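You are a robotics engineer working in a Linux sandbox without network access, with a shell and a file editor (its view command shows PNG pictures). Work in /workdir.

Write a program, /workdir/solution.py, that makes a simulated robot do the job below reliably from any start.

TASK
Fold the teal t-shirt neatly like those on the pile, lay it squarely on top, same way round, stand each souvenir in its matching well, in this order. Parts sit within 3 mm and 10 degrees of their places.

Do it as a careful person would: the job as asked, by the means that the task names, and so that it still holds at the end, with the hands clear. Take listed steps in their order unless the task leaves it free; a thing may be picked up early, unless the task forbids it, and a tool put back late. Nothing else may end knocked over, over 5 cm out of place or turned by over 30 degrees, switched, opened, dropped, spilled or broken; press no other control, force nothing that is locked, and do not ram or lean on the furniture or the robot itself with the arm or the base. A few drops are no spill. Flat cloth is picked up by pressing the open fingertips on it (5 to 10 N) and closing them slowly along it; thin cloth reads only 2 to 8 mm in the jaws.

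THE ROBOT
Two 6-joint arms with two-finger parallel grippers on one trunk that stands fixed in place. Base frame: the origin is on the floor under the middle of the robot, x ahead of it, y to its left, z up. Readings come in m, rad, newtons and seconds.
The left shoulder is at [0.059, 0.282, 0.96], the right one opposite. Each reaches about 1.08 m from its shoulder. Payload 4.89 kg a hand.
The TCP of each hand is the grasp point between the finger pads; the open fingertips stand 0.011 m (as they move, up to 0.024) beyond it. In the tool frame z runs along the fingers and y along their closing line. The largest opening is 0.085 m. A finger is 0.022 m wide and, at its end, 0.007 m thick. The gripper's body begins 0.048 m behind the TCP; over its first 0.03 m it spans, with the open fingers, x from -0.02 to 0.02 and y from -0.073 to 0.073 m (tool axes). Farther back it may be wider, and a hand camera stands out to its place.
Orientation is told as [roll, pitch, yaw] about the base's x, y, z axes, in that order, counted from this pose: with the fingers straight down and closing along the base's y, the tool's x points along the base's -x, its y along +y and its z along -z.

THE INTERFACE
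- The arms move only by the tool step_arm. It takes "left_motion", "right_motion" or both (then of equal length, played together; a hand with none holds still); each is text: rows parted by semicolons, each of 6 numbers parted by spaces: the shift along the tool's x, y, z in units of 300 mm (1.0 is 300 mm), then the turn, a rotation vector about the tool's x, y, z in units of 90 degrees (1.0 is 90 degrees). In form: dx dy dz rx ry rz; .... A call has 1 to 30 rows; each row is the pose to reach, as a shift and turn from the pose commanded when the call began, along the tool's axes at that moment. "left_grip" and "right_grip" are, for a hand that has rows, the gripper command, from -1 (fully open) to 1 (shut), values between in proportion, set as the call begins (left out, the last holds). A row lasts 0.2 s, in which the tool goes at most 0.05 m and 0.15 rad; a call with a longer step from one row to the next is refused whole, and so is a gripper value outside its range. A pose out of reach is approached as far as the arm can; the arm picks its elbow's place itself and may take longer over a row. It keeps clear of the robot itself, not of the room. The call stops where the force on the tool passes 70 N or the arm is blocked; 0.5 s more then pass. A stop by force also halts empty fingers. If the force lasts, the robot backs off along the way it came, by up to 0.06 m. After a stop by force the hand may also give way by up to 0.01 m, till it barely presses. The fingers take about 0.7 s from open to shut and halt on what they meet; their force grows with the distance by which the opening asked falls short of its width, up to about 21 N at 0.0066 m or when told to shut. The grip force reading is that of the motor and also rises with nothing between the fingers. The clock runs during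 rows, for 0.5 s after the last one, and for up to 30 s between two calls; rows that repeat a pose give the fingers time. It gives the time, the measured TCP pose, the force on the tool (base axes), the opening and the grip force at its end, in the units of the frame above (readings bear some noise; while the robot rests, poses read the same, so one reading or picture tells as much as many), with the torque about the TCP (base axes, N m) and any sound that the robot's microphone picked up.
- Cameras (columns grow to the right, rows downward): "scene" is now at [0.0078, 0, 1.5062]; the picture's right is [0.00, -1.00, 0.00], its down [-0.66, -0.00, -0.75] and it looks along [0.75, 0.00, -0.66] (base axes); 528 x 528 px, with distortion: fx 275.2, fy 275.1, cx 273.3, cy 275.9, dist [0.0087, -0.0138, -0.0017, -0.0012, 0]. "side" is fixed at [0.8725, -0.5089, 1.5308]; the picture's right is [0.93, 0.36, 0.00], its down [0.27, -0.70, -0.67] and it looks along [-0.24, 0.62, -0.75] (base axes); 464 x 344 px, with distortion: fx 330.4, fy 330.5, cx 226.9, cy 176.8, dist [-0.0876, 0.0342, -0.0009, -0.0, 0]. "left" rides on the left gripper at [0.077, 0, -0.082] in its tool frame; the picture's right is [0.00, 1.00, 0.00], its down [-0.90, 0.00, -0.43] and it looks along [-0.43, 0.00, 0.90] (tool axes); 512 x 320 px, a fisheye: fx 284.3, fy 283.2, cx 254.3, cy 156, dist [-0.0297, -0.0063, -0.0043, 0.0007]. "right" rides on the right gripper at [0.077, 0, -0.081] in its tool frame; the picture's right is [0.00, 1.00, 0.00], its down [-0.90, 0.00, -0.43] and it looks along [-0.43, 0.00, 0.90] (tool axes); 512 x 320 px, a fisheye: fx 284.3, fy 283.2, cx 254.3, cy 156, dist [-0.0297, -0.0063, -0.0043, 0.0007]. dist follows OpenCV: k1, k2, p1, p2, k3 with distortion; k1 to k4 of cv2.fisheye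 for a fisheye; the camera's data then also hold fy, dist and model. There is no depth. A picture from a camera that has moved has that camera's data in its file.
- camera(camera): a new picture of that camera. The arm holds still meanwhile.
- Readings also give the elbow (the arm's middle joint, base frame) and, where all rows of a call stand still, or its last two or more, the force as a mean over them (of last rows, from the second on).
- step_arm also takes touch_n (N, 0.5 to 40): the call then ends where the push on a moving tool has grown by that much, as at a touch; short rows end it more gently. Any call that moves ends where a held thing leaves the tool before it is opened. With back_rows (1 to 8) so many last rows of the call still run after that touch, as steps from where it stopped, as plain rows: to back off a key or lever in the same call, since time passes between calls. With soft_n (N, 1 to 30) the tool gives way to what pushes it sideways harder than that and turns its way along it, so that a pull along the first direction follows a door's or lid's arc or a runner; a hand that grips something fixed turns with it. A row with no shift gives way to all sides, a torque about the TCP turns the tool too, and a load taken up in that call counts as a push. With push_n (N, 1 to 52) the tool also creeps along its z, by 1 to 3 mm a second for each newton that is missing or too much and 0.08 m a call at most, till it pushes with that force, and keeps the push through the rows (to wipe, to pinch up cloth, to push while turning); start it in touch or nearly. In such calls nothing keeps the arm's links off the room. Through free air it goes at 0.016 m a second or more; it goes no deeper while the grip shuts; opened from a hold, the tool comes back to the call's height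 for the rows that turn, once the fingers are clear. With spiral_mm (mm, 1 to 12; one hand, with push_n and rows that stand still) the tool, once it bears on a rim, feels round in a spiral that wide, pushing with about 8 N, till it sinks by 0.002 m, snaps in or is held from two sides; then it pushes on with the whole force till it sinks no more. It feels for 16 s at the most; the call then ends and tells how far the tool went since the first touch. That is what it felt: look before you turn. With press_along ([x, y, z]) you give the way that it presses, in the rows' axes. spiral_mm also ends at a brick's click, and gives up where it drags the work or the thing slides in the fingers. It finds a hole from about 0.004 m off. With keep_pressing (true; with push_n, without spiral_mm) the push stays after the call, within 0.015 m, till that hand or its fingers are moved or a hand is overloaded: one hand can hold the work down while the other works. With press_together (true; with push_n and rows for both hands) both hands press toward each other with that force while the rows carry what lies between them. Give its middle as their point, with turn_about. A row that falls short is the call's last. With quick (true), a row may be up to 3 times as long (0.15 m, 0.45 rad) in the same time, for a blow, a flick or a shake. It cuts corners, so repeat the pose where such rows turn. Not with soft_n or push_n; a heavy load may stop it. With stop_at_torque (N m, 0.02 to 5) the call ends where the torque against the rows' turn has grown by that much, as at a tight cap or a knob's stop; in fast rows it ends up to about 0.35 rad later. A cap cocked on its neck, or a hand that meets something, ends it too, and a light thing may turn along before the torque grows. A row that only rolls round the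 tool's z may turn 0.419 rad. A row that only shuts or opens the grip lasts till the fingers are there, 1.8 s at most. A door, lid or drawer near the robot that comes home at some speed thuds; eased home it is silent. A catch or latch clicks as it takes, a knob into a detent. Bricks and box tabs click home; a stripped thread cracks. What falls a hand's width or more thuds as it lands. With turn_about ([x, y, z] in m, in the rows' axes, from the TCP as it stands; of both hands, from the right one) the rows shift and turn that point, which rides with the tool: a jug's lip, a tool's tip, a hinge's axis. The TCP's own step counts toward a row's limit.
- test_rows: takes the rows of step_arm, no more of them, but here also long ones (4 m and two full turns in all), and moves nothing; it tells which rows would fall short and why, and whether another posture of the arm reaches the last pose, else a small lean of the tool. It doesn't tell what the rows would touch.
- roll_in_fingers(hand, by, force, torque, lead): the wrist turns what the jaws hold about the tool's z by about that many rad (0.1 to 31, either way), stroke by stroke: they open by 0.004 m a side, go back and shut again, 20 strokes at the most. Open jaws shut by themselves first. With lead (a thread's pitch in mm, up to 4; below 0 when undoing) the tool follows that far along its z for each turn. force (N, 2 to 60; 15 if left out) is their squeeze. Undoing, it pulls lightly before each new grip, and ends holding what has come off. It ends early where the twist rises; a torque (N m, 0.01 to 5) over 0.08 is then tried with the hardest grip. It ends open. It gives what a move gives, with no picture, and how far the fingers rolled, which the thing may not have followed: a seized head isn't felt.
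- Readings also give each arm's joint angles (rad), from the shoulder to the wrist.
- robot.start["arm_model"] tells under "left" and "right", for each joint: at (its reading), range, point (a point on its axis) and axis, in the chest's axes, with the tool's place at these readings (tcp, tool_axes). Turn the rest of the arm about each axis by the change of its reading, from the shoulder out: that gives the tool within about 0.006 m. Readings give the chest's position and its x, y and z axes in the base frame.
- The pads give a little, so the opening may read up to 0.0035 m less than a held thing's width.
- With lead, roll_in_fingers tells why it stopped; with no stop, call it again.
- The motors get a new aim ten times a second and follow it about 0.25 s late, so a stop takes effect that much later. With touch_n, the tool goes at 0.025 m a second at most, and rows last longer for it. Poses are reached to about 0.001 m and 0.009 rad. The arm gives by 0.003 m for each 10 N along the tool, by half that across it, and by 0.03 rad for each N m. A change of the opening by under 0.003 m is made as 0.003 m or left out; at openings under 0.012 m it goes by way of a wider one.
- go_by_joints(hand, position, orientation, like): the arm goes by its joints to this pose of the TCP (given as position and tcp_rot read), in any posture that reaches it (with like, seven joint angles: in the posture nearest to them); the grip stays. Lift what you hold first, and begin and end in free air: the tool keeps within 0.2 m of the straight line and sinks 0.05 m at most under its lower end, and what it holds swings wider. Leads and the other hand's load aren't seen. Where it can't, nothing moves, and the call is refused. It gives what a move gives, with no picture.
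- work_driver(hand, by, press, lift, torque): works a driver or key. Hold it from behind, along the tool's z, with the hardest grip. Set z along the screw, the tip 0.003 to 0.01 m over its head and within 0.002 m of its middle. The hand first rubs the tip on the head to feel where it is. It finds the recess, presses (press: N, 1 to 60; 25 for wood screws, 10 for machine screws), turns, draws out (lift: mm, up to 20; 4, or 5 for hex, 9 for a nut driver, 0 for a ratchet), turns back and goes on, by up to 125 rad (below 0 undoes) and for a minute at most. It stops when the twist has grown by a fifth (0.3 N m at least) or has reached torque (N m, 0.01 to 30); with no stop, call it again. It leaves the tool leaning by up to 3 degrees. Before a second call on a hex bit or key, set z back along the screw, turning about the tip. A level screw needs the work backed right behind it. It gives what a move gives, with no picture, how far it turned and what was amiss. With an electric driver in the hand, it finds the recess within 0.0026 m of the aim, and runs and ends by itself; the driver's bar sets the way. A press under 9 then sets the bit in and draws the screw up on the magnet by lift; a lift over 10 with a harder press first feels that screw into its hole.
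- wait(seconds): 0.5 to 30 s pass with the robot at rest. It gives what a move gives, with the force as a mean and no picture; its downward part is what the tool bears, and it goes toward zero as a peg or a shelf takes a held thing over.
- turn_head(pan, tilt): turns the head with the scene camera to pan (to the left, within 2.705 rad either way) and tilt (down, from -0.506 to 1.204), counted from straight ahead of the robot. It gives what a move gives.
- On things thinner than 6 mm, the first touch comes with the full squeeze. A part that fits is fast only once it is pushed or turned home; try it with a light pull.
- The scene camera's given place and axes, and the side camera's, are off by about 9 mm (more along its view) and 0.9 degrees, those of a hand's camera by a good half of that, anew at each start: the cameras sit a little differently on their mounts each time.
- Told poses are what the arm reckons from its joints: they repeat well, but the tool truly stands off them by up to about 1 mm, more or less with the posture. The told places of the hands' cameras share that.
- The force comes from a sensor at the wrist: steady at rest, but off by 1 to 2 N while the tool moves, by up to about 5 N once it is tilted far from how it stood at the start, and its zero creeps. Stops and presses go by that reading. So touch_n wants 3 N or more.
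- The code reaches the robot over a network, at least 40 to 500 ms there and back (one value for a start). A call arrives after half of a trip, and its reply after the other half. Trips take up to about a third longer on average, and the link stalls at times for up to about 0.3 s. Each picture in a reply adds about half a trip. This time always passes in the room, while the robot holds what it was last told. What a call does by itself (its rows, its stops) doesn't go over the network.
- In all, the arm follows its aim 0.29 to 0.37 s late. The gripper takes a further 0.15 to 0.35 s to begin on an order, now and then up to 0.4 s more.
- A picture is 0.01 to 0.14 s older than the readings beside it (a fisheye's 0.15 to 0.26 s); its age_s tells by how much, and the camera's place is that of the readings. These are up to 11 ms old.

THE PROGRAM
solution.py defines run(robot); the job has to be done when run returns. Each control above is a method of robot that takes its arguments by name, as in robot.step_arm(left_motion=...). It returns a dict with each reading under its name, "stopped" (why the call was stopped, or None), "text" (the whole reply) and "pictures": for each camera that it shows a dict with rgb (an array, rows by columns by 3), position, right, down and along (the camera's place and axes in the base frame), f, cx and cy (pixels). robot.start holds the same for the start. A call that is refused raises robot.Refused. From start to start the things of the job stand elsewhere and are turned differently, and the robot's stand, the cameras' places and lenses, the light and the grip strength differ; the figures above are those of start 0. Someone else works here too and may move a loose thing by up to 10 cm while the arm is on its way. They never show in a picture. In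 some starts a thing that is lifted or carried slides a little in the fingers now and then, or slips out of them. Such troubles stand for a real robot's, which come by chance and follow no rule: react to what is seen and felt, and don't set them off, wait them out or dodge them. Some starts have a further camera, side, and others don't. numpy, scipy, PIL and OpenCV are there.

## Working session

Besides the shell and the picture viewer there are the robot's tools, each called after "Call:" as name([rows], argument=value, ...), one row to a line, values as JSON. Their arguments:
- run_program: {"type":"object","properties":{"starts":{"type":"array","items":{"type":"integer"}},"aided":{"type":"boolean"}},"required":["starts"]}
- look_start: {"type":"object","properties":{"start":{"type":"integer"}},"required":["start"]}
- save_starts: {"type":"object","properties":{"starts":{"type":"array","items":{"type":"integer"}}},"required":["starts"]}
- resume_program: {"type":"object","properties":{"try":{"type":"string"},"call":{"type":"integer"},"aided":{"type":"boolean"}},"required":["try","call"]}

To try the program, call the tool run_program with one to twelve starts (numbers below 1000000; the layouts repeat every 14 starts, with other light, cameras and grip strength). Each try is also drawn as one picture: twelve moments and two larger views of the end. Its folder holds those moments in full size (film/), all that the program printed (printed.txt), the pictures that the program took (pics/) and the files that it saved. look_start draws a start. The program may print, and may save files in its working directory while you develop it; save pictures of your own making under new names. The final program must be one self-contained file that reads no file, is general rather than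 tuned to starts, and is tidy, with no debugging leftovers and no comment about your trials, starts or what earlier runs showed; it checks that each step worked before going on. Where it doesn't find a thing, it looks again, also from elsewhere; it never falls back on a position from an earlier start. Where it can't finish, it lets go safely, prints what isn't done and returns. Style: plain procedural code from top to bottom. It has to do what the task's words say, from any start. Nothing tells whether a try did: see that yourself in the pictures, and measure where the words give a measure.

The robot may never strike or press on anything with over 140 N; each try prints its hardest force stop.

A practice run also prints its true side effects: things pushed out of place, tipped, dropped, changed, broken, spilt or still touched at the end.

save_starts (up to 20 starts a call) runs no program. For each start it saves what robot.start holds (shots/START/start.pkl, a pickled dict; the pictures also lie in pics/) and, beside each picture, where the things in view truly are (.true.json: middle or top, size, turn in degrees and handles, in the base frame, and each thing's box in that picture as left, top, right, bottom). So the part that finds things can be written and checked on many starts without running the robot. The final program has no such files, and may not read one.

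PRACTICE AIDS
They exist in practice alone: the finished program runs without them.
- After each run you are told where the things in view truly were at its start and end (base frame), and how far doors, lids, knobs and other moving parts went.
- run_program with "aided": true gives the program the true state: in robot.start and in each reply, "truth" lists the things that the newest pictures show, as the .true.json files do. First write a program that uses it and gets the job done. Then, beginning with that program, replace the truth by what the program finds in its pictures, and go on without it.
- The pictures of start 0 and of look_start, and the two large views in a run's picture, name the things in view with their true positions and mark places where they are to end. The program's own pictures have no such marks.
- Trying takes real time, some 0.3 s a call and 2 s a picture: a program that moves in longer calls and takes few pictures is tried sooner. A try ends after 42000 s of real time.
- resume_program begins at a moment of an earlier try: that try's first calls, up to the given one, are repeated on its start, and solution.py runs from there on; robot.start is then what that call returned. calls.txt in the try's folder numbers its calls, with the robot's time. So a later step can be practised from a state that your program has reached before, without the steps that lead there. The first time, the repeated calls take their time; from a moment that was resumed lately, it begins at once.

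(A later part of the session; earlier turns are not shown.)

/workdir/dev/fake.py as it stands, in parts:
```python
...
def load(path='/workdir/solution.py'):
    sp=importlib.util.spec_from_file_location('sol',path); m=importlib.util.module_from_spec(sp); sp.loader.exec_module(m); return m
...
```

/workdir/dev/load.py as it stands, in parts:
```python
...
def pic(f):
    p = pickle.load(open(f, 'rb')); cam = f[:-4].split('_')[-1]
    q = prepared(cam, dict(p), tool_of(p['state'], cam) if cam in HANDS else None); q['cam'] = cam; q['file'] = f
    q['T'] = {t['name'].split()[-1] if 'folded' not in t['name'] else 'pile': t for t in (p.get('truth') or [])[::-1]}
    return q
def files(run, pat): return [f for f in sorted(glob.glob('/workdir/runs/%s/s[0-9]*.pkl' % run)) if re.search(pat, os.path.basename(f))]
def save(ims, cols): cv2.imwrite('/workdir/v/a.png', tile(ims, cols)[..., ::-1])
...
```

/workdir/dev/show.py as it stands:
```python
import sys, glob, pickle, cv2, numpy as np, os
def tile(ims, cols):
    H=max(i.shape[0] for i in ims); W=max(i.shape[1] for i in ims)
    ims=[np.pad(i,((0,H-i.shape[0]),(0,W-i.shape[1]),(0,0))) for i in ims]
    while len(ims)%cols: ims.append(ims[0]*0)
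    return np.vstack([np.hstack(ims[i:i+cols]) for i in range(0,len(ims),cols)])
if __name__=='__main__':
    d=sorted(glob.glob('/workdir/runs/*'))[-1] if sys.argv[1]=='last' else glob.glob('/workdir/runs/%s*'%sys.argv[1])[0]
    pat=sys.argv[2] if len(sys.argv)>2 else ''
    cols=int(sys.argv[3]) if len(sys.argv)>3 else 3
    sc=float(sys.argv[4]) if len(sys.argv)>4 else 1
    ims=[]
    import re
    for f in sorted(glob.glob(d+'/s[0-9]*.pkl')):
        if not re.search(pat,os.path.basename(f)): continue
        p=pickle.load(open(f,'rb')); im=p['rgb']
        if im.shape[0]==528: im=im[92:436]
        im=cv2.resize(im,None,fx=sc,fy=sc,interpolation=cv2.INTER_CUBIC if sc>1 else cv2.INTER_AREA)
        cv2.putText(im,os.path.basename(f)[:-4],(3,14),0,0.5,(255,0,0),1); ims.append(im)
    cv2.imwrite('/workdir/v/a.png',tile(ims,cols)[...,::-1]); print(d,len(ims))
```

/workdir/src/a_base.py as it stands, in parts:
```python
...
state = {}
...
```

```bash
cd /workdir && cat > dev/t29.py <<'E'
exec(open('/workdir/dev/load.py').read())
ims=[]
for f in files('020_start8','seat-cube'):
    state['mount']=pickle.load(open(f,'rb'))['mount']; p=pic(f); t=p['T'].get('cube')
    if t: print(f[-26:], t['centre'], t.get('tilt'), p['tool'][1].T@(np.array(t['centre'])-p['tool'][0]), p['state']['left_grip_width'], p['state']['left_force'])
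    ims.append(p['rgb'])
for f in files('020_start3','seat-vase')[:3]: ims.append(pic(f)['rgb'])
save(ims,3)
E
python3 dev/t29.py; grep -h 'seated?' runs/020_*/log.txt | sed 's/np.float64//g' | awk '{print $3,$4,$5,$6,$7}' | sort | tr '\n' ';'; echo; grep -h 'insert\|spiral \|tap ' runs/020_*/log.txt | grep -v '!!' | cut -d' ' -f2-6 | sort | tr '\n' ';'
```

```text
t8/s016_seat-cube_left.pkl [0.883, 0.304, 0.752] 0 [ 0.001  -0.0007  0.0845] 0.0386 [0.0, -0.2, -0.6]
t8/s017_seat-cube_left.pkl [0.847, 0.13, 0.825] 0 [ 0.0015 -0.0004  0.0193] 0.0254 [-0.4, 0.9, -0.2]
t8/s018_seat-cube_left.pkl [0.848, 0.129, 0.766] 0 [ 0.0013 -0.0011  0.0194] 0.0254 [0.0, 0.1, 1.1]
t8/s019_seat-cube_left.pkl [0.849, 0.129, 0.763] 16 [ 0.0002 -0.0011  0.0873] 0.0339 [-0.3, 0.4, -0.3]
cube [((0.34), 0.7)]  ;cube [((0.35), 2.1)]  ;cube [((0.36), 0.6)]  ;cube [((0.36), 0.8)]  ;cube [((0.37), 1.0)]  ;cube [((0.38), 1.8)]  ;cube [((0.39), 0.7)]  ;cube [((0.39), 1.9)]  ;cube [((0.43), 0.9)]  ;cube [((0.51), 1.6)]  ;cube [((0.83), 1.1)]  ;house [((0.34), 0.8)]  ;house [((0.36), 0.2)]  ;house [((0.4), 1.5)]  ;house [((0.41), 0.4)]  ;house [((0.41), 1.6)]  ;house [((0.42), 1.1)]  ;house [((0.46), 0.2)]  ;house [((0.46), 0.5)]  ;house [((0.46), 0.9)]  ;house [((0.5), 0.3)]  ;house [((0.5), 1.3)]  ;house [((0.51), 0.3)]  ;pawn [((0.38), 2.2), ((0.33), 2.4),;pawn [((0.38), 2.3), ((0.38), 2.3),;pawn [((0.42), 2.1), ((0.42), 2.1),;pawn [((0.49), 1.2), ((0.49), 1.2),;pawn [((0.51), 0.8), ((0.51), 0.8),;pawn [((0.55), 0.9), ((0.55), 0.9),;pawn [((0.57), 3.1), ((0.53), 3.1),;pawn [((0.61), 0.3), ((0.52), 0.5),;pawn [((0.67), 1.0), ((0.66), 1.0),;pawn [((0.85), 1.0), ((0.87), 0.8),;pawn [((0.97), 1.9), ((1.01), 1.5),;pawn [((1.03), 1.8), ((0.98), 1.9),;tower [((0.34), 1.8)]  ;tower [((0.35), 0.9)]  ;tower [((0.36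), 0.8)]  ;tower [((0.38), 1.4)]  ;tower [((0.38), 1.8)]  ;tower [((0.39), 0.8)]  ;tower [((0.41), 0.5)]  ;tower [((0.42), 0.6)]  ;tower [((0.42), 3.3)]  ;tower [((0.43), 1.8)]  ;tower [((0.44), 1.0)]  ;tower [((0.51), 1.2)]  ;tower [((1.4), 94.7)]  ;tower [((4.6), 96.2)]  ;vase [((0.42), 2.1)]  ;vase [((0.48), 0.9)]  ;vase [((0.71), 0.4)]  ;vase [((0.82), 0.6)]  ;vase [((0.82), 0.6)]  ;
insert cube above -0.0002 [0.7,;insert cube above -0.0009 [0.2,;insert cube above -0.0043 [0.5,;insert cube above 0.0 [-0.1,;insert cube above 0.0002 [-0.7,;insert cube above 0.0004 [0.3,;insert cube above 0.0012 [0.4,;insert cube above 0.0014 [0.0,;insert cube above 0.0056 [-0.4,;insert cube above 0.0056 [-1.2,;insert cube above 0.0057 [-0.4,;insert cube above 0.0058 [-0.3,;insert cube above 0.0059 [-0.3,;insert cube above 0.0059 [-0.5,;insert cube above 0.0059 [-0.5,;insert cube above 0.006 [-0.1,;insert cube above 0.006 [-0.7,;insert cube above 0.0062 [-0.2,;insert cube above 0.0062 [-0.7,;insert cube above 0.0067 [-0.6,;insert cube above 0.0068 [-0.4,;insert house above -0.0001 [0.4,;insert house above -0.0002 [-0.3,;insert house above 0.0001 [0.2,;insert house above 0.0002 [-0.1,;insert house above 0.0003 [-0.1,;insert house above 0.0003 [1.1,;insert house above 0.0005 [0.1,;insert house above 0.0006 [0.0,;insert house above 0.0042 [0.7,;insert house above 0.0053 [0.0,;insert house above 0.006 [0.4,;insert house above 0.0061 [0.1,;insert pawn above -0.0001 [-0.1,;insert pawn above -0.0001 [-0.3,;insert pawn above -0.0006 [0.5,;insert pawn above -0.0009 [-0.1,;insert pawn above -0.0011 [0.5,;insert pawn above 0.0 [-0.3,;insert pawn above 0.0 [0.4,;insert pawn above 0.0002 [-0.2,;insert pawn above 0.0017 [-0.2,;insert pawn above 0.0054 [0.3,;insert pawn above 0.0059 [-0.1,;insert pawn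 above 0.0063 [0.4,;insert pawn above 0.0068 [1.0,;insert tower above -0.0 [1.1,;insert tower above -0.0002 [-0.6,;insert tower above -0.0047 [0.0,;insert tower above 0.0002 [0.1,;insert tower above 0.0008 [1.0,;insert tower above 0.0047 [-0.2,;insert tower above 0.0054 [0.2,;insert tower above 0.0056 [1.2,;insert tower above 0.0057 [-0.1,;insert tower above 0.006 [-0.2,;insert tower above 0.0063 [0.0,;insert tower above 0.0066 [-0.1,;insert tower above 0.0073 [0.0,;insert vase above -0.0002 [0.9,;insert vase above 0.0 [0.0,;insert vase above 0.0001 [0.1,;insert vase above 0.0002 [-0.1,;insert vase above 0.0013 [-0.1,;spiral cube above -0.0003 [-0.0013,;spiral cube above -0.0005 [-0.0002,;spiral cube above 0.0007 [-0.0006,;spiral cube above 0.0053 [0.0007,;spiral cube above 0.0054 [0.0002,;spiral cube above 0.0055 [0.0002,;spiral cube above 0.0056 [0.0002,;spiral cube above 0.0056 [0.0005,;spiral cube above 0.0057 [-0.0002,;spiral cube above 0.0057 [0.0004,;spiral cube above 0.0057 [0.0005,;spiral cube above 0.006 [0.0004,;spiral cube above 0.0064 [0.0006,;spiral house above -0.0001 [0.0006,;spiral house above -0.0002 [-0.0008,;spiral house above -0.0024 [-0.0002,;spiral house above -0.0026 [-0.0008,;spiral tower above -0.0002 [-0.0004,;spiral tower above -0.0003 [-0.001,;spiral tower above -0.0006 [-0.0014,;spiral tower above -0.0014 [0.0012,;spiral tower above 0.0001 [-0.0031,;spiral tower above 0.0003 [0.0004,;spiral tower above 0.0005 [-0.0003,;spiral tower above 0.0011 [-0.0011,;tap 0.0 0.0001;tap 0.0 0.0003;tap 0.0 0.0056;tap 0.0 0.0068;tap 1.0472 0.0065;tap 2.0944 0.0066;tap 3.1416 -0.0002;tap 3.1416 0.0069;tap 4.1888 0.0067;tap 5.236 0.0064;
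```

View /workdir/v/a.png

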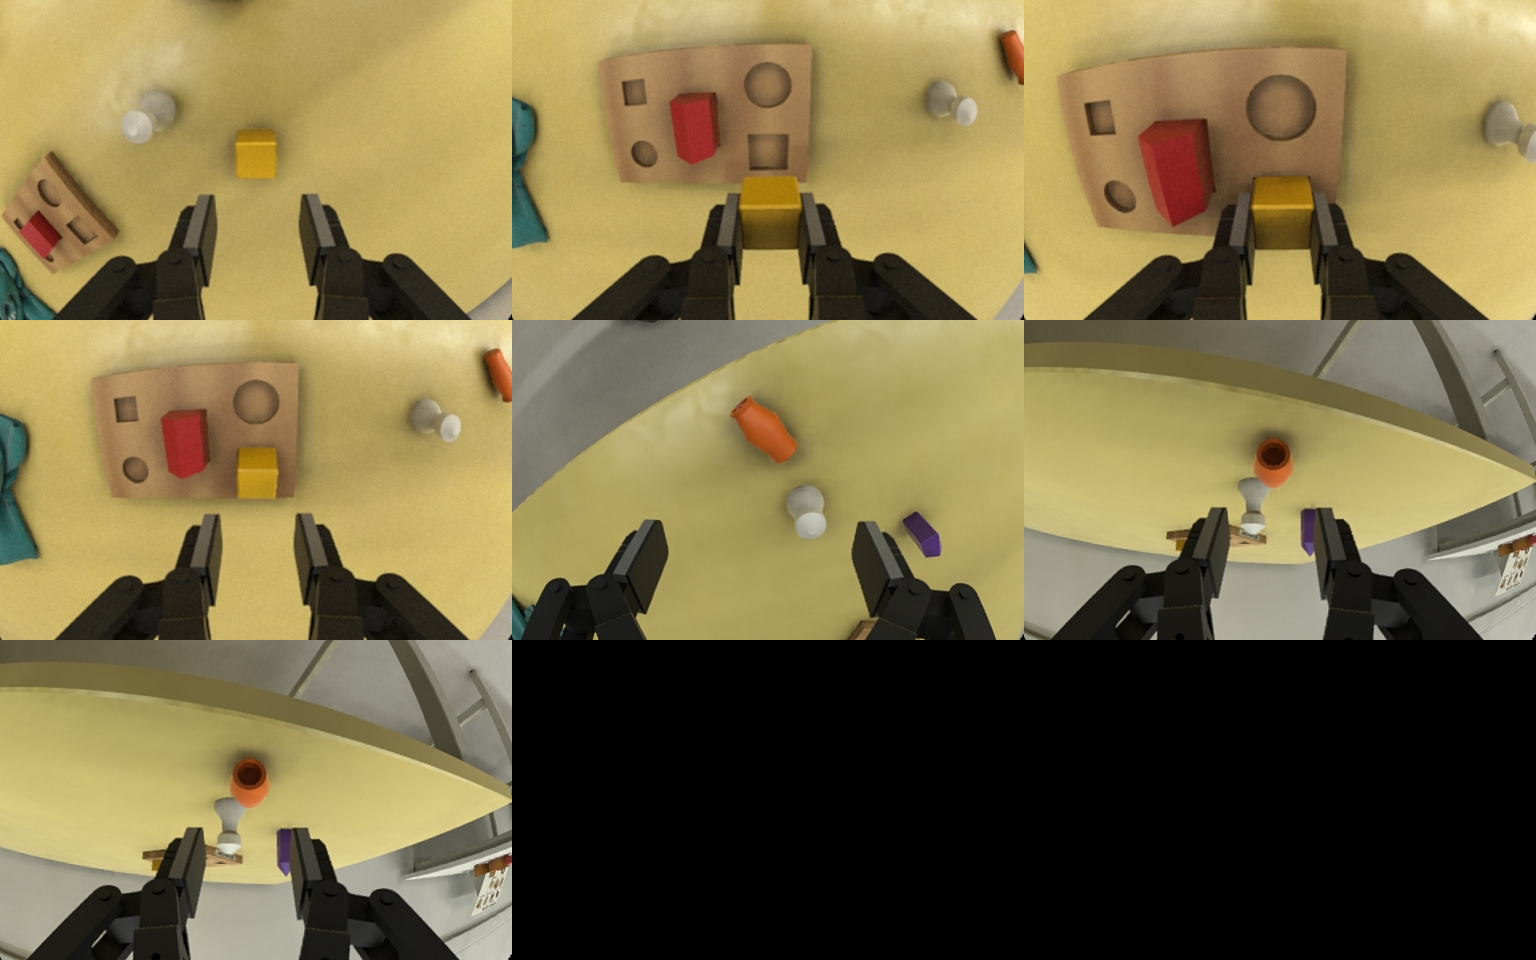

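```bash
cd /workdir && grep 'true cube\|insert cube\|true tower\|insert tower' runs/020_*/log.txt | grep -v start11 | cut -c10-170; cat > dev/t29.py <<'E'
exec(open('/workdir/dev/load.py').read())
for run in ('020_start8','020_start6'):
  for f in files(run,'seat-cube'):
    state['mount']=pickle.load(open(f,'rb'))['mount']; p=pic(f); t=p['T'].get('cube')
    print(f[-26:], p['tool'][0], p['state']['left_tcp_rot'], t and t['centre'])
E
python3 dev/t29.py; grep -n . runs/020_start8/calls.txt | sed -n 40,52p | cut -c1-250
```

```text
start0/log.txt:[108.5|199] insert cube above -0.0002 [0.7, -0.2, 0.3]
start0/log.txt:[108.5|201]   true cube [0.0006, -0.0004, 0.76] 17.0 -163.0 tilt 0 in tool [0.0017, 0.0005, 0.0238]
start0/log.txt:[317.0|579] insert tower above 0.0002 [0.1, 0.3, 0.3]
start0/log.txt:[317.0|581]   true tower [-0.0007, 0.0, 0.775] 107.0 -163.0 tilt 0 in tool [0.0011, -0.0003, 0.0195]
start1/log.txt:[104.0|209] insert cube above -0.0043 [0.5, -0.1, 0.9]
start1/log.txt:[104.0|211]   true cube [0.001, 0.001, 0.761] 36.0 -54.0 tilt 0 in tool [-0.0008, 0.0006, 0.0187]
start1/log.txt:[176.6|361] insert tower above 0.0073 [0.0, -0.3, 1.2]
start1/log.txt:[176.6|362]   true tower [0.0018, -0.0023, 0.781] 36.0 -54.0 tilt 0 in tool [-0.0018, 0.0007, 0.0206]
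start1/log.txt:[182.3|376]   true tower [-0.0002, 0.0007, 0.775] 36.0 -54.0 tilt 0 in tool [-0.0024, 0.0006, 0.0204]
start10/log.txt:[64.3|109] insert cube above 0.0068 [-0.4, -0.2, 1.1]
start10/log.txt:[64.3|110]   true cube [0.0, -0.0016, 0.766] 99.0 100.0 tilt 0 in tool [-0.0042, -0.0005, 0.0248]
start10/log.txt:[69.4|124]   true cube [0.0, 0.0004, 0.76] 99.0 100.0 tilt 0 in tool [-0.0038, -0.0003, 0.0247]
start10/log.txt:[174.8|351] insert tower above 0.0054 [0.2, -0.4, 1.7]
start10/log.txt:[174.8|352]   true tower [0.0013, -0.0004, 0.781] 99.0 100.0 tilt 0 in tool [-0.0004, -0.0005, 0.0204]
start10/log.txt:[179.0|362]   true tower [0.0003, -0.0004, 0.775] 99.0 100.0 tilt 0 in tool [0.0003, -0.0012, 0.0203]
start2/log.txt:[107.4|195] insert cube above 0.0004 [0.3, -0.3, 1.1]
start2/log.txt:[107.4|197]   true cube [0.0001, -0.0001, 0.761] 126.0 -143.0 tilt 0 in tool [0.0023, 0.0001, 0.0246]
start2/log.txt:[201.9|373] insert tower above 0.0063 [0.0, 0.2, 1.5]
start2/log.txt:[201.9|375]   true tower [-0.0005, -0.0007, 0.781] 37.0 -143.0 tilt 0 in tool [0.0012, 0.0004, 0.0196]
start2/log.txt:[206.1|385]   true tower [0.0004, 0.0005, 0.775] 37.0 -142.0 tilt 0 in tool [0.0016, 0.0008, 0.0198]
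start3/log.txt:[62.2|118] insert cube above 0.0056 [-1.2, -0.3, 0.4]
start3/log.txt:[62.2|120]   true cube [0.0021, 0.0008, 0.766] 141.0 -130.0 tilt 0 in tool [0.0028, 0.0011, 0.026]
start3/log.txt:[66.6|133]   true cube [0.0011, -0.0002, 0.761] 141.0 -130.0 tilt 0 in tool [0.0026, 0.0009, 0.0251]
start3/log.txt:[188.9|376] insert tower above 0.0057 [-0.1, 0.0, 1.2]
start3/log.txt:[188.9|377]   true tower [0.0004, 0.0014, 0.781] 52.0 -131.0 tilt 0 in tool [0.0007, -0.0011, 0.019]
start3/log.txt:[193.4|388]   true tower [-0.0006, 0.0004, 0.775] 51.0 -131.0 tilt 0 in tool [0.0008, -0.001, 0.019]
start4/log.txt:[63.3|126] insert cube above 0.0 [-0.1, 0.4, 1.5]
start4/log.txt:[63.3|127]   true cube [0.0002, 0.0007, 0.76] -79.0 11.0 tilt 0 in tool [0.0007, 0.0005, 0.024]
start4/log.txt:[210.3|440] insert tower above -0.0047 [0.0, 0.5, 0.6]
start4/log.txt:[210.3|441]   true tower [0.006, -0.1119, 0.751] -150.0 12.0 tilt 94 in tool [0.0181, -0.1112, 0.0377]
start4/log.txt:[251.6|590] insert tower above 0.0047 [-0.2, -0.2, 1.0]
start4/log.txt:[251.6|591]   true tower [-0.004, -0.0009, 0.781] 11.0 12.0 tilt 0 in tool [0.001, -0.0001, 0.018]
start4/log.txt:[257.2|613]   true tower [-0.001, 0.0001, 0.775] 11.0 12.0 tilt 0 in tool [0.001, 0.0004, 0.0179]
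start5/log.txt:[62.4|124] insert cube above -0.0009 [0.2, 0.1, 0.9]
start5/log.txt:[62.4|125]   true cube [-0.0002, 0.0001, 0.761] 125.0 -145.0 tilt 0 in tool [0.0018, -0.0005, 0.0234]
start5/log.txt:[211.9|427] insert tower above 0.006 [-0.2, 0.6, 1.2]
start5/log.txt:[211.9|428]   true tower [-0.0002, -0.001, 0.781] -55.0 -145.0 tilt 0 in tool [-0.0003, -0.0008, 0.0193]
start5/log.txt:[216.8|441]   true tower [-0.0003, 0.0002, 0.775] -55.0 -144.0 tilt 0 in tool [-0.0005, -0.0007, 0.0194]
start6/log.txt:[63.9|129] insert cube above 0.0002 [-0.7, -0.4, 0.9]
start6/log.txt:[63.9|130]   true cube [0.0004, -0.0003, 0.761] 66.0 65.0 tilt 0 in tool [0.0006, 0.0005, 0.0232]
start6/log.txt:[141.4|289] insert tower above 0.0056 [1.2, -0.4, -0.5]
start6/log.txt:[141.4|291]   true tower [-0.0003, -0.0005, 0.781] -114.0 65.0 tilt 0 in tool [0.0005, 0.0009, 0.0205]
start6/log.txt:[159.5|339]   true tower [0.0007, -0.0015, 0.775] -115.0 65.0 tilt 0 in tool [0.0007, 0.001, 0.0206]
start7/log.txt:[57.3|98] insert cube above 0.0058 [-0.3, 0.0, 1.9]
start7/log.txt:[57.3|99]   true cube [-0.0002, -0.0004, 0.766] 99.0 99.0 tilt 0 in tool [0.0018, 0.0001, 0.0238]
start7/log.txt:[62.0|113]   true cube [-0.0012, 0.0006, 0.76] 99.0 99.0 tilt 0 in tool [0.0019, 0.0002, 0.0235]
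start7/log.txt:[170.1|366] insert tower above 0.0066 [-0.1, 0.1, 1.9]
start7/log.txt:[170.1|367]   true tower [-0.0024, -0.0015, 0.781] 99.0 99.0 tilt 0 in tool [0.0038, 0.0001, 0.0219]
start7/log.txt:[175.1|379]   true tower [0.0006, -0.0015, 0.775] 99.0 99.0 tilt 0 in tool [0.0032, -0.0006, 0.0218]
start8/log.txt:[80.0|165] insert cube above 0.0014 [0.0, 0.1, 1.1]
start8/log.txt:[80.0|167]   true cube [-0.0008, 0.0002, 0.766] 86.0 -4.0 tilt 0 in tool [0.0013, -0.0011, 0.0194]
start8/log.txt:[226.6|466] insert tower above -0.0 [1.1, 0.1, 0.8]
start8/log.txt:[226.6|467]   true tower [-0.0002, -0.0, 0.775] 86.0 -4.0 tilt 0 in tool [0.0001, -0.0006, 0.0193]
start9/log.txt:[65.6|127] insert cube above 0.0012 [0.4, 0.4, 1.4]
start9/log.txt:[65.6|129]   true cube [0.0009, -0.0007, 0.76] -18.0 -108.0 tilt 0 in tool [-0.0009, 0.0007, 0.0252]
start9/log.txt:[204.7|424] insert tower above 0.0008 [1.0, 0.8, 0.4]
start9/log.txt:[204.7|426]   true tower [-0.0003, 0.0006, 0.775] 72.0 -108.0 tilt 0 in tool [-0.0002, -0.0, 0.0201]
t8/s016_seat-cube_left.pkl [0.8845 0.3043 0.8365] [-0.005, 0.0, -0.632] [0.883, 0.304, 0.752]
t8/s017_seat-cube_left.pkl [0.8485 0.1303 0.8443] [0.0, 0.0, -0.078] [0.847, 0.13, 0.825]
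t8/s018_seat-cube_left.pkl [0.8494 0.13   0.7854] [0.0, 0.0, -0.078] [0.848, 0.129, 0.766]
t8/s019_seat-cube_left.pkl [0.8493 0.1301 0.8503] [0.0, 0.0, -0.078] [0.849, 0.129, 0.763]
t6/s013_seat-cube_left.pkl [0.8072 0.2266 0.8411] [0.002, 0.003, -1.578] [0.808, 0.228, 0.752]
t6/s014_seat-cube_left.pkl [0.8651 0.1557 0.8492] [0.0, 0.0, -1.99] [0.866, 0.157, 0.826]
t6/s015_seat-cube_left.pkl [0.8663 0.1566 0.7842] [0.0, 0.002, -1.99] [0.867, 0.157, 0.761]
t6/s016_seat-cube_left.pkl [0.8662 0.1565 0.8493] [0.0, 0.002, -1.99] [0.867, 0.157, 0.76]
40:40 65.3 s camera
41:41 68.5 s step_arm
42:42 68.5 s camera
43:43 69.7 s step_arm
44:44 72.0 s step_arm
45:45 73.8 s step_arm
46:46 76.5 s step_arm
47:47 76.5 s camera
48:48 77.5 s step_arm
49:49 78.7 s step_arm
50:50 80.0 s step_arm
51:51 80.1 s camera
52:52 81.7 s step_arm
```

```bash
cd /workdir && cat src/e_pile.py src/h_job.py
```

```text
# ---------------------------------------------------------------- the pile

# A folded shirt from its fold to its collar and across. The pile's yaw is the way that the collars point.
FOLDED, PILE_TOP = (0.244, 0.215), TABLE + 0.041
FOLDED_OUTLINE = ((0.108, 0), (0.108, 0.087), (0.083, 0.102), (0, 0.103), (-0.102, 0.092), (-0.112, 0))


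def find_pile(picture):
    """The pile's (x, y, yaw) or None, and whether all of it is in view. The print shows on top, toward the fold."""
    cloth, top = teal(picture), state['top']
    if top == PILE_TOP:
        cloth[cloth] = on_level(picture, pixels_of(cloth), TABLE + 0.015)[:, 1] < state['border']
    shape = [(x, side * y, z) for x, y in FOLDED_OUTLINE for side in (-1, 1) for z in (0.02, top - TABLE - 0.01)]
    along, across = np.mgrid[-0.08:0.08:0.003, -0.07:0.07:0.003]
    for patch in blobs(morph(cloth, cv2.MORPH_OPEN, 5), 2500)[:3]:
        misfit, where = fit_silhouette(picture, patch, shape, TABLE, np.arange(8) * np.pi / 4)
        printed = 1 - sample(cloth, project(picture, placed(np.stack([along, across, 0 * along], -1), where, top - 0.01)))
        log('pile fit', misfit, vec(*where), printed.mean(), at_border(patch))  #D
        if 'home' in state and misfit < (0.0055 if top == PILE_TOP else 0.02):
            yaw = state['pile'][2] + wrap(where[2] - state['pile'][2], np.pi / 2)
        elif misfit < 0.0055 and printed.mean() > 0.05:
            quarters = np.round(bearing([(printed * along).sum(), (printed * across).sum()]) / (np.pi / 2))
            yaw = wrap(where[2] + (quarters + 2) * np.pi / 2)
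        else:
            continue
        return vec(*fit_silhouette(picture, patch, shape, TABLE, [yaw])[1]), not at_border(patch)
    return None, False


def view_of_pile(place):
    """A picture from the right hand, high above a place."""
    view = looking_at('right', level(place, state['top']), 0.4, aside=0.38)
    travel({'left': rest_pose('left'), 'right': view}, 0.95, {'right': WIDE}, settle=2)
    return photo('right')


def look_at_pile():
    """Measure the pile from above its last known place, or else look for it along the table."""
    for place in (state.get('pile', (0.82, -0.6)), (0.75, -0.7), (0.8, -0.35), (0.9, -0.6)):
        for _ in range(3):
            where, whole = find_pile(view_of_pile(place))
            if where is None:
                break
            state['pile'] = where
            compare('pile')  #D
            if whole and dist(where, place) < 0.07:
                return where
            place = where
    raise Setback('cannot find the pile')


def plan_shove(goal, face):
    """A push on one side of the pile along an arc toward the goal: the pile's way, the tool's and the opening; or None.

    Two fingertips bear on the lowest shirt, off the middle by as much as the arc's slant and turn ask for.
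    For more reach they come closer together and the tool leans over sideways.
    """
    here, half = state['pile'], FOLDED[face % 2] / 2 - 0.011
    turn, facing = wrap(goal[2] - here[2]), here[2] + face * np.pi / 2
    off = wrap(bearing(goal - here) - facing - turn / 2)
    slant = np.clip(off, -0.45, 0.45)
    length = max(dist(here, goal) * np.cos(off - slant) / np.sinc(turn / 2 / np.pi), 0.2 * abs(turn), 0.005)
    aside = -half * np.tan(slant) - 0.0077 * turn / length
    way = np.cumsum([here] + [(heading(facing + slant + turn * (k + 0.5) / 6) * length + UP * turn) / 6 for k in range(6)], axis=0)
    for (gap, roll), side, lean, flip in product(((WIDE, 0), (0.06, 0.07), (0.04, 0.13), (0.025, 0.22), (0.014, 0.35)),
                                                 (1, -1), (0.35, 0.25, 0.15), (0, np.pi)):
        poses = []
        for k, back in [(0, 0.03)] + [(k, 0) for k in range(7)]:
            ahead = heading(facing + turn * k / 6)
            tip = (level(way[k], TABLE + 0.0025 + 0.011 * np.sin(lean) + roll * (gap / 2 + 0.007))
                   - ahead * (half + back + 0.011) + np.cross(UP, ahead) * np.clip(aside, gap / 2 - 0.098, 0.098 - gap / 2))
            poses.append(tips_at(tip, spin(ahead * roll * side) @ down(bearing(ahead) + flip, lean * np.cos(flip)), gap))
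        if all(reachable('right', *pose, 0.808) for pose in poses) and np.ptp([posture('right', *pose)[3] for pose in poses]) < 3:
            return way, poses, gap
    return None


def shove_pile(goals):
    """Push the pile toward the easiest of these (x, y, yaw) and measure it again."""
    here, plans = state['pile'], []
    for (rank, goal), face in product(enumerate(goals), range(4)):
        plan = plan_shove(goal, face) if (goal - here) @ heading(goal[2] + face * np.pi / 2) > -0.01 else None
        if plan and dist(plan[0][-1], goal) < 0.75 * dist(here, goal) + 0.2 * abs(wrap(goal[2] - here[2])):
            plans.append((dist(plan[0][-1], goal) - 0.2 * plan[2] + 0.0005 * rank, len(plans), plan))
    if not plans:
        raise Setback('cannot reach the pile')
    make_way('right')
    way, poses, gap = min(plans)[2]
    steps = 6 if gap > 0.05 else sum(dist(here, place) < 0.09 for place in way[:-1])
    log('shove', here, 'end', way[-1], 'gap', gap, 'steps', steps)  #D
    travel({'right': tipped('right', poses[0][0] + poses[0][1][:, 2] * tip_depth(0) + UP * 0.09, poses[0][1])}, 0.87, {'right': gap})
    if move({'right': poses[0]}, 0.05, touch_n=10) and move({'right': poses[1:steps + 2]}, 0.1, 0.4):
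        state['pile'] = way[steps]
    log('shoved', force('right'))  #D
    move({'right': (aim('right')[0] + unit(poses[steps][0] - poses[steps + 1][0]) * 0.02, aim('right')[1])})
    move({'right': tipped('right', tips('right') + UP * 0.09, aim('right')[1])})
    look_at_pile()
    log('shove error', state['pile'] - way[steps], [(t['centre'], t['yaw']) for t in DEV['last'] if 'folded' in t['name']])  #D


def return_pile():
    """Push the pile back to where it was."""
    look_at_pile()
    for _ in range(7):
        if dist(state['pile'], state['home']) < 0.02 and abs(wrap(state['pile'][2] - state['home'][2])) < 0.17:
            return
        shove_pile([state['home']])
    raise Setback('the pile is not back in its place')


# ---------------------------------------------------------------- the job

def get_ready():
    """Measure the hand cameras, the table and all that is on it."""
    move({hand: (vec(0.66, 0.3 * SIDE[hand], 1.08), down(0, 0.5)) for hand in HANDS}, 0.35, 1.3,
         {hand: WIDE for hand in HANDS}, settle=2)
    for hand in HANDS:
        state['mount'][hand] = mount_error(photo(hand), opening(hand))[0]
    state['near'], state['left'] = table_edges(photo('scene'))
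    state['heap'] = np.unique(np.round(cloth_points(look_at_cloth(y=-0.1))[:, :2] / 0.016), axis=0) * 0.016
    survey([*SOUVENIRS, 'stand'])
    state['stand_home'] = state['stand']


def clear_table():
    """Make room for the shirt: the souvenirs and the stand go to the left."""
    goal = vec(0.93, max(0.355, state['stand'][1]), state['stand'][2])
    clear_lane(goal, 0.29)
    slide_stand(goal, 0.02)


def fold_and_pile(side, last_try):
    """Open the shirt out, starting from its tip on this side, fold it and lay it on the pile."""
    tag('rope')  #D
    width = take_hem(side)
    tag('laydown')  #D
    lay_face_down(width)
    tag('sides')  #D
    points = cloth_points(look_at_cloth())
    if not lies_spread(points) and not last_try:
        raise Setback('the shirt does not lie flat')
    strip = fold_sides(points)
    tag('half')  #D
    fold_half(*strip)
    points = cloth_points(look_at_cloth(0.72), z=TABLE + 0.012)
    neat = is_neat(points)
    if neat or last_try:
        state['border'] = points[:, 1].min() - 0.01
        tag('fetch')  #D
        fetch_pile()
        tag('lay')  #D
        lay_on_pile(points)
        tag('result')  #D
        views('result')  #D
        if not lies_squarely(view_of_pile(state['pile']), state['pile']):
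            raise Setback('the shirt does not lie squarely on the pile')
    if not neat:
        raise Setback('the shirt is not folded neatly')


def start_over():
    """Bring the shirt back to the middle of the table and the pile to its place."""
    tag('over')  #D
    if state['top'] > PILE_TOP and not any(holds(hand) for hand in HANDS):
        take_off_pile()
    put_down()
    views('over')  #D
    if 'home' in state:
        return_pile()


def trouble_with(step, *arguments):
    """Do a step. Returns why it failed, or None."""
    try:
        step(*arguments)
    except (Setback, state['robot'].Refused) as trouble:
        log('TROUBLE', traceback.format_exc()); print(DEV['tag'], trouble); views('trouble')  #D
        return str(trouble)
    return None


def run(robot):
    state.update(robot=robot, reading=robot.start, mount={}, table_colour={}, seated=[], heap=[], top=PILE_TOP)
    state['aim'] = {hand: measured(hand) for hand in HANDS}
    tag('ready')  #D
    trouble = trouble_with(get_ready)
    if trouble:
        print('Not done: the shirt and the souvenirs;', trouble)
        return
    tag('clear')  #D
    troubles = {'the shirt': trouble_with(clear_table)}
    state['heap'] = []
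    if not troubles['the shirt']:
        for attempt, side in enumerate((1, -1, -1, 1)):
            troubles['the shirt'] = trouble_with(fold_and_pile, side, attempt == 3)
            if not troubles['the shirt'] or attempt == 3 or trouble_with(start_over):
                break
        if any(holds(hand) for hand in HANDS):
            trouble_with(put_down)
    if 'home' in state:
        tag('return')  #D
        troubles['the pile'] = trouble_with(return_pile)
    tag('stand')  #D
    troubles['the stand'] = trouble_with(slide_stand, state['stand_home'], 0.006)
    for name in SOUVENIRS:
        tag('seat-' + name)  #D
        troubles['the ' + name] = trouble_with(seat, name)
    travel({hand: rest_pose(hand) for hand in HANDS}, 0.9)
    for what, trouble in troubles.items():
        if trouble:
            print('Not done:', what + ';', trouble)
```

```bash
cd /workdir && cat src/f_cloth.py
```

```text
# ---------------------------------------------------------------- seeing and holding cloth

MIDDLE = -0.02
WORK_AREA = (0.46, 1.16, -0.34, 0.4)


def cloth_points(pictures, box=WORK_AREA, z=TABLE + 0.003):
    """The places that the shirt covers, each judged by the picture that sees it best."""
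    votes = 0
    for picture in pictures:
        bare = (np.abs(picture['red']) < 0.15) & (np.abs(picture['blue']) < 0.25) & (picture['light'] > -1.0)
        view, places = top_view(picture, teal(picture) - 1.0 * bare, box, 0.002, z)
        votes = votes + view / np.linalg.norm(places - picture['position'], axis=-1) ** 6
    patches = blobs(morph(morph(votes > 0, cv2.MORPH_CLOSE, 3), cv2.MORPH_OPEN, 3), 100)
    if not patches:
        raise Setback('the shirt is not in view')
    return places[binary_fill_holes(patches[0])] * [1, 1, 0]


def look_at_cloth(x=0.78, y=MIDDLE):
    """Pictures from both hands, side by side above a place."""
    travel({hand: within_reach(hand, (vec(x, y + SIDE[hand] * 0.15, 1.07), down(-SIDE[hand] * np.pi / 2, -0.08)))
            for hand in HANDS}, settle=2)
    return [photo(hand) for hand in HANDS]


def corner(points, way):
    """The cloth's farthest tip along a direction, and the direction from there into the cloth."""
    apart = np.linalg.norm(points - points[np.argmax(points @ way)], axis=1)
    tip = points[(apart < 0.015) & (points @ way > (points @ way).max() - 0.002)].mean(axis=0)
    return tip, unit(points[apart < 0.045].mean(axis=0) - tip)


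def holds(hand):
    return 0.0008 < opening(hand) < 0.02


def tips(hand):
    p, axes = aim(hand)
    return p + axes[:, 2] * tip_depth(0)


def pinch_pose(hand, spot, across, gap, least=0.0):
    """The pose with the open fingertips on a spot, closing across a direction as nearly as the arm's reach allows."""
    out = outward(hand, spot)
    for share, tilt in product((1, 0.7, 0.4, 0), np.arange(least, 0.9, 0.04)):
        yaw = out + wrap(bearing(across) - out, np.pi) * share
        tip = level(spot, TABLE + 0.011 * np.sin(tilt)) + heading(yaw) * min(0.03 * tilt, 0.007)
        p, axes = tips_at(tip, down(yaw, tilt), gap)
        if reachable(hand, p, axes) and reachable(hand, p + UP * 0.04, axes):
            return p, axes
    raise Setback('the shirt is out of reach')


def hover(poses, gap):
    above = {hand: (p + UP * 0.04, axes) for hand, (p, axes) in poses.items()}
    if not travel(above, 0.85, {hand: gap for hand in poses}, settle=2):
        raise Setback('the arms were held up')


def pinch(poses):
    """From just above, press the open fingertips on the cloth, close them and lift. Returns the hands that missed."""
    free = {hand: force(hand)[2] for hand in poses}
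    move({hand: [(p + UP * z, axes) for z in (0.012, 0.004, -0.0007)] for hand, (p, axes) in poses.items()}, 0.15, settle=1)
    for _ in range(4):
        push = {hand: force(hand)[2] - free[hand] for hand in poses}
        log('press', np.array(list(push.values())), np.array([1000 * (aim(h)[0][2] - poses[h][0][2]) for h in push]))  #D
        if all(5 < value < 11 for value in push.values()):
            break
        move({hand: (aim(hand)[0] + UP * (push[hand] - 7.5) * 0.00035, aim(hand)[1]) for hand in poses}, settle=1)
    for rows in (3, 2, 2):
        grip({hand: 0.0 for hand in poses}, rows)
        log('closed', {h: (opening(h), float(force(h)[2]), state['reading'][h + '_gripper_force']) for h in poses})  #D
        if all(opening(hand) < 0.007 for hand in poses):
            break
    move({hand: (aim(hand)[0] + UP * 0.015, aim(hand)[1]) for hand in poses}, 0.1)
    log('lifted', {h: opening(h) for h in poses})  #D
    return [hand for hand in poses if not holds(hand)]


def pinch_at(poses, gap):
    """Pinch the cloth at these poses; a hand that misses tries again."""
    for _ in range(3):
        hover(poses, gap)
        poses = {hand: poses[hand] for hand in pinch(poses)}
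        if not poses:
            return
    raise Setback('cannot pinch the shirt')


def pinch_corners(corners, bite=0.014, gap=0.045):
    """Pinch tips of the cloth (hand -> tip and inward direction), each after a look from close by."""
    for attempt in range(3):
        hover({hand: pinch_pose(hand, tip + inward * bite, inward, gap) for hand, (tip, inward) in corners.items()}, gap)
        poses = {}
        for hand, (tip, inward) in corners.items():
            box = tip[0] - 0.07, tip[0] + 0.07, tip[1] - 0.07, tip[1] + 0.07
            tip = corner(cloth_points([photo(hand)], box), -inward)[0]
            log('corner', hand, corners[hand][0], tip, inward); true_corner(tip)  #D
            corners[hand] = tip, inward
            poses[hand] = pinch_pose(hand, tip + inward * (bite + 0.005 * attempt), inward, gap)
        corners = {hand: corners[hand] for hand in pinch(poses)}
        if not corners:
            return
    raise Setback('cannot pinch the shirt')


def tipped(hand, tip, axes):
    """The pose with the shut fingertips at a place, tilted away from the arm's base as far as the reach needs."""
    for _ in range(20):
        if posture(hand, *tips_at(tip, axes))[0] > 0.803:
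            axes = spin(heading(outward(hand, tip) - np.pi / 2) * 0.03) @ axes
    return tips_at(tip, axes)


def held_at(hand, tip, yaw, tilt):
    """The pose with the shut fingertips at a place, tilted at least so far and as far as the reach needs."""
    while tilt < 1.3 and posture(hand, *tips_at(tip, down(yaw, tilt)))[0] > 0.803:
        tilt += 0.03
    return tips_at(tip, down(yaw, tilt))


def both(x, height, width, inward, tilt, y=MIDDLE):
    """Poses of both hands abreast, turned toward each other."""
    return {hand: held_at(hand, vec(x, y + SIDE[hand] * width / 2, TABLE + height), -SIDE[hand] * inward, tilt) for hand in HANDS}


def haul(steps, speed=0.22, settle=0):
    """Move hands that hold cloth through steps (hand -> pose), and check that they still hold it."""
    done = move({hand: [step[hand] for step in steps] for hand in steps[0]}, speed, 0.7, settle=settle)
    if not all(holds(hand) for hand in steps[0]):
        raise Setback('the shirt slipped out')
    if not done:
        raise Setback('the arms were held up')


def release(hands, gap=0.04):
    """Open the fingers and lift them off the cloth."""
    grip({hand: gap for hand in hands}, 2)
    move({hand: (aim(hand)[0] + UP * 0.03 - aim(hand)[1][:, 2] * 0.03, aim(hand)[1]) for hand in hands}, 0.15)


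def draw_taut(x, height, least, most, inward, tilt):
    """Hold the shirt up and draw the hands apart till it pulls. Returns a width with a little slack."""
    haul([both(x, height, least, inward, tilt)], settle=2)
    log('before taut', least, force('left'), force('right'))  #D
    move(both(x, height, most, inward, tilt), 0.025, touch_n=3)
    log('taut', dist(tips('left'), tips('right')), force('left'), force('right'), opening('left'), opening('right'))  #D
    return dist(tips('left'), tips('right')) - 0.012


def lay_away(length, end, width, inward):
    """Lay the shirt, hanging so long, on the table while the hands move away to x = end."""
    start = end - length - 0.03
    haul([both(start, length + 0.04, width, inward, 0.6)], settle=3)
    haul([both(start + length * share, length * (1 - share) + 0.03, width, inward, 0.6 - 0.3 * share) for share in (0, 0.5, 0.8, 1)]
         + [both(end, 0.014, width, inward, 0.3)], 0.2)


# ---------------------------------------------------------------- opening the shirt out

def pick_up(ways):
    """Pinch with the right hand the first tip of the shirt that it reaches, looking along these headings."""
    points = cloth_points(look_at_cloth(y=-0.1), (0.5, 1.16, -0.4, 0.4))
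    for way in ways:
        tip, inward = corner(points, heading(way))
        if dist(tip, arm_base('right')) < 1.0 and tip[0] > state['near'] + 0.02:
            make_way('right')
            return pinch_corners({'right': (tip, inward)}, 0.02)
    raise Setback('the shirt is out of reach')


def string_out():
    """Hang the shirt from the right hand and lay it from right to left like a rope. Returns its two ends."""
    make_way('right')
    lift = held_at('right', level(tips('right'), TABLE + 0.25), 0.6, 0.5)
    haul([{'right': lift}, {'right': held_at('right', vec(0.78, -0.29, TABLE + 0.62), 0.6, 0.9)}], 0.24, settle=4)
    rope = [(vec(0.78, -0.29, 0.57), 0.9), (vec(0.81, -0.03, 0.3), 0.7), (vec(0.83, 0.22, 0.04), 0.4), (vec(0.83, 0.25, 0.014), 0.4)]
    haul([{'right': held_at('right', tip + UP * TABLE, 0.7, tilt)} for tip, tilt in rope], 0.24)
    release(['right'])
    travel({'right': (vec(0.78, MIDDLE - 0.15, 1.07), down(1.2))})
    points = cloth_points(look_at_cloth())
    return {'left': corner(points, LEFT), 'right': corner(points, heading(-1.15))}


def near_corners(points):
    return {hand: corner(points, unit(LEFT * SIDE[hand] - AHEAD)) for hand in HANDS}


def shows_hem(points):
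    """Whether the cloth ends toward the robot in a straight edge between two square corners, as wide as the hem."""
    left, right = (tip for tip, _ in near_corners(points).values())
    across, half = unit(left - right), dist(left, right) / 2
    aside, inward = np.abs((points - (left + right) / 2) @ across), (points - left) @ np.cross(across, UP)
    band = inward < 0.13
    inside = band & (inward > -0.02) & (aside < half + 0.035)
    filled, stray = (inside & (aside < half)).sum() * 0.002 ** 2 / (0.26 * half), (band & ~inside).sum() * 0.002 ** 2
    log('hem?', 2 * half, filled, stray * 1e4)  #D
    return 0.14 < half < 0.185 and filled > 0.9 and stray < 0.0009


def shows_print(pictures, corners):
    """Whether the shirt, spread out with its hem at these corners, lies face up."""
    left, right = (tip for tip, _ in corners.values())
    across = unit(left - right)
    aside, inward = np.mgrid[-0.08:0.08:0.002, 0.19:0.33:0.002][..., None]
    places = level((left + right) / 2, TABLE + 0.004) + aside * across + inward * np.cross(across, UP)
    for picture in pictures:
        pixels = project(picture, places)
        red = sample(picture['rgb'][..., 0], pixels)
        if np.mean((red > 2.2 * np.median(red) + 20) & (sample(picture['blue'], pixels) > 0.2)) > 0.006:
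            return True
    return False


def take_hem(side):
    """Lift the shirt by its tip on this side, lay it out by two tips till its hem shows, and hold it up by the hem.

    Returns how far apart the hands are.
    """
    pick_up(side * np.radians([90, 135, 180, -135, -90]))
    corners = string_out()
    for _ in range(3):
        apart = dist(corners['left'][0], corners['right'][0])
        log('tips', apart)  #D
        pinch_corners(corners, 0.018)
        width = draw_taut(0.78, 0.39, min(apart, 0.53) - 0.03, 0.58, 1.0, 0.5)
        if width < 0.42:
            break
        DEV['tag'] = 'spread'  #D
        lay_away(0.35, state['near'] + 0.42, width, 0.6)
        release(HANDS)
        pictures = look_at_cloth()
        points = cloth_points(pictures)
        corners = near_corners(points)
        if shows_hem(points):
            if not shows_print(pictures, corners):
                raise Setback('the shirt lies the wrong way up')
            apart = dist(corners['left'][0], corners['right'][0])
            DEV['tag'] = 'hem'  #D
            pinch_corners(corners)
            haul([both(0.76, 0.25, apart - 0.035, 0.7, 0.4)])
            return draw_taut(0.7, 0.53, apart - 0.035, 0.34, 0.7, 0.7)
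        other = min(HANDS, key=lambda hand: (corners[hand][0] - LEFT * MIDDLE) @ (LEFT * SIDE[hand] - AHEAD))
        corners[other] = corner(points, LEFT * SIDE[other])
    raise Setback('the shirt stays tangled')


def put_down():
    """Lower whatever the hands hold onto the middle of the table, clear of the pile, and let go."""
    hands = [hand for hand in HANDS if holds(hand)]
    width = min(dist(tips('left'), tips('right')), 0.26) * (len(hands) == 2)
    steps = [both(0.8, height, width, 0.6, 0.6, MIDDLE + 0.09 * ('home' in state)) for height in (0.42, 0.05)]
    if len(hands) == 1:
        make_way(*hands)
    if hands:
        move({hand: [held_at(hand, level(tips(hand), TABLE + 0.42), -SIDE[hand] * 0.6, 0.6)] + [step[hand] for step in steps]
              for hand in hands})
    release(HANDS)
    state['top'] = PILE_TOP
```

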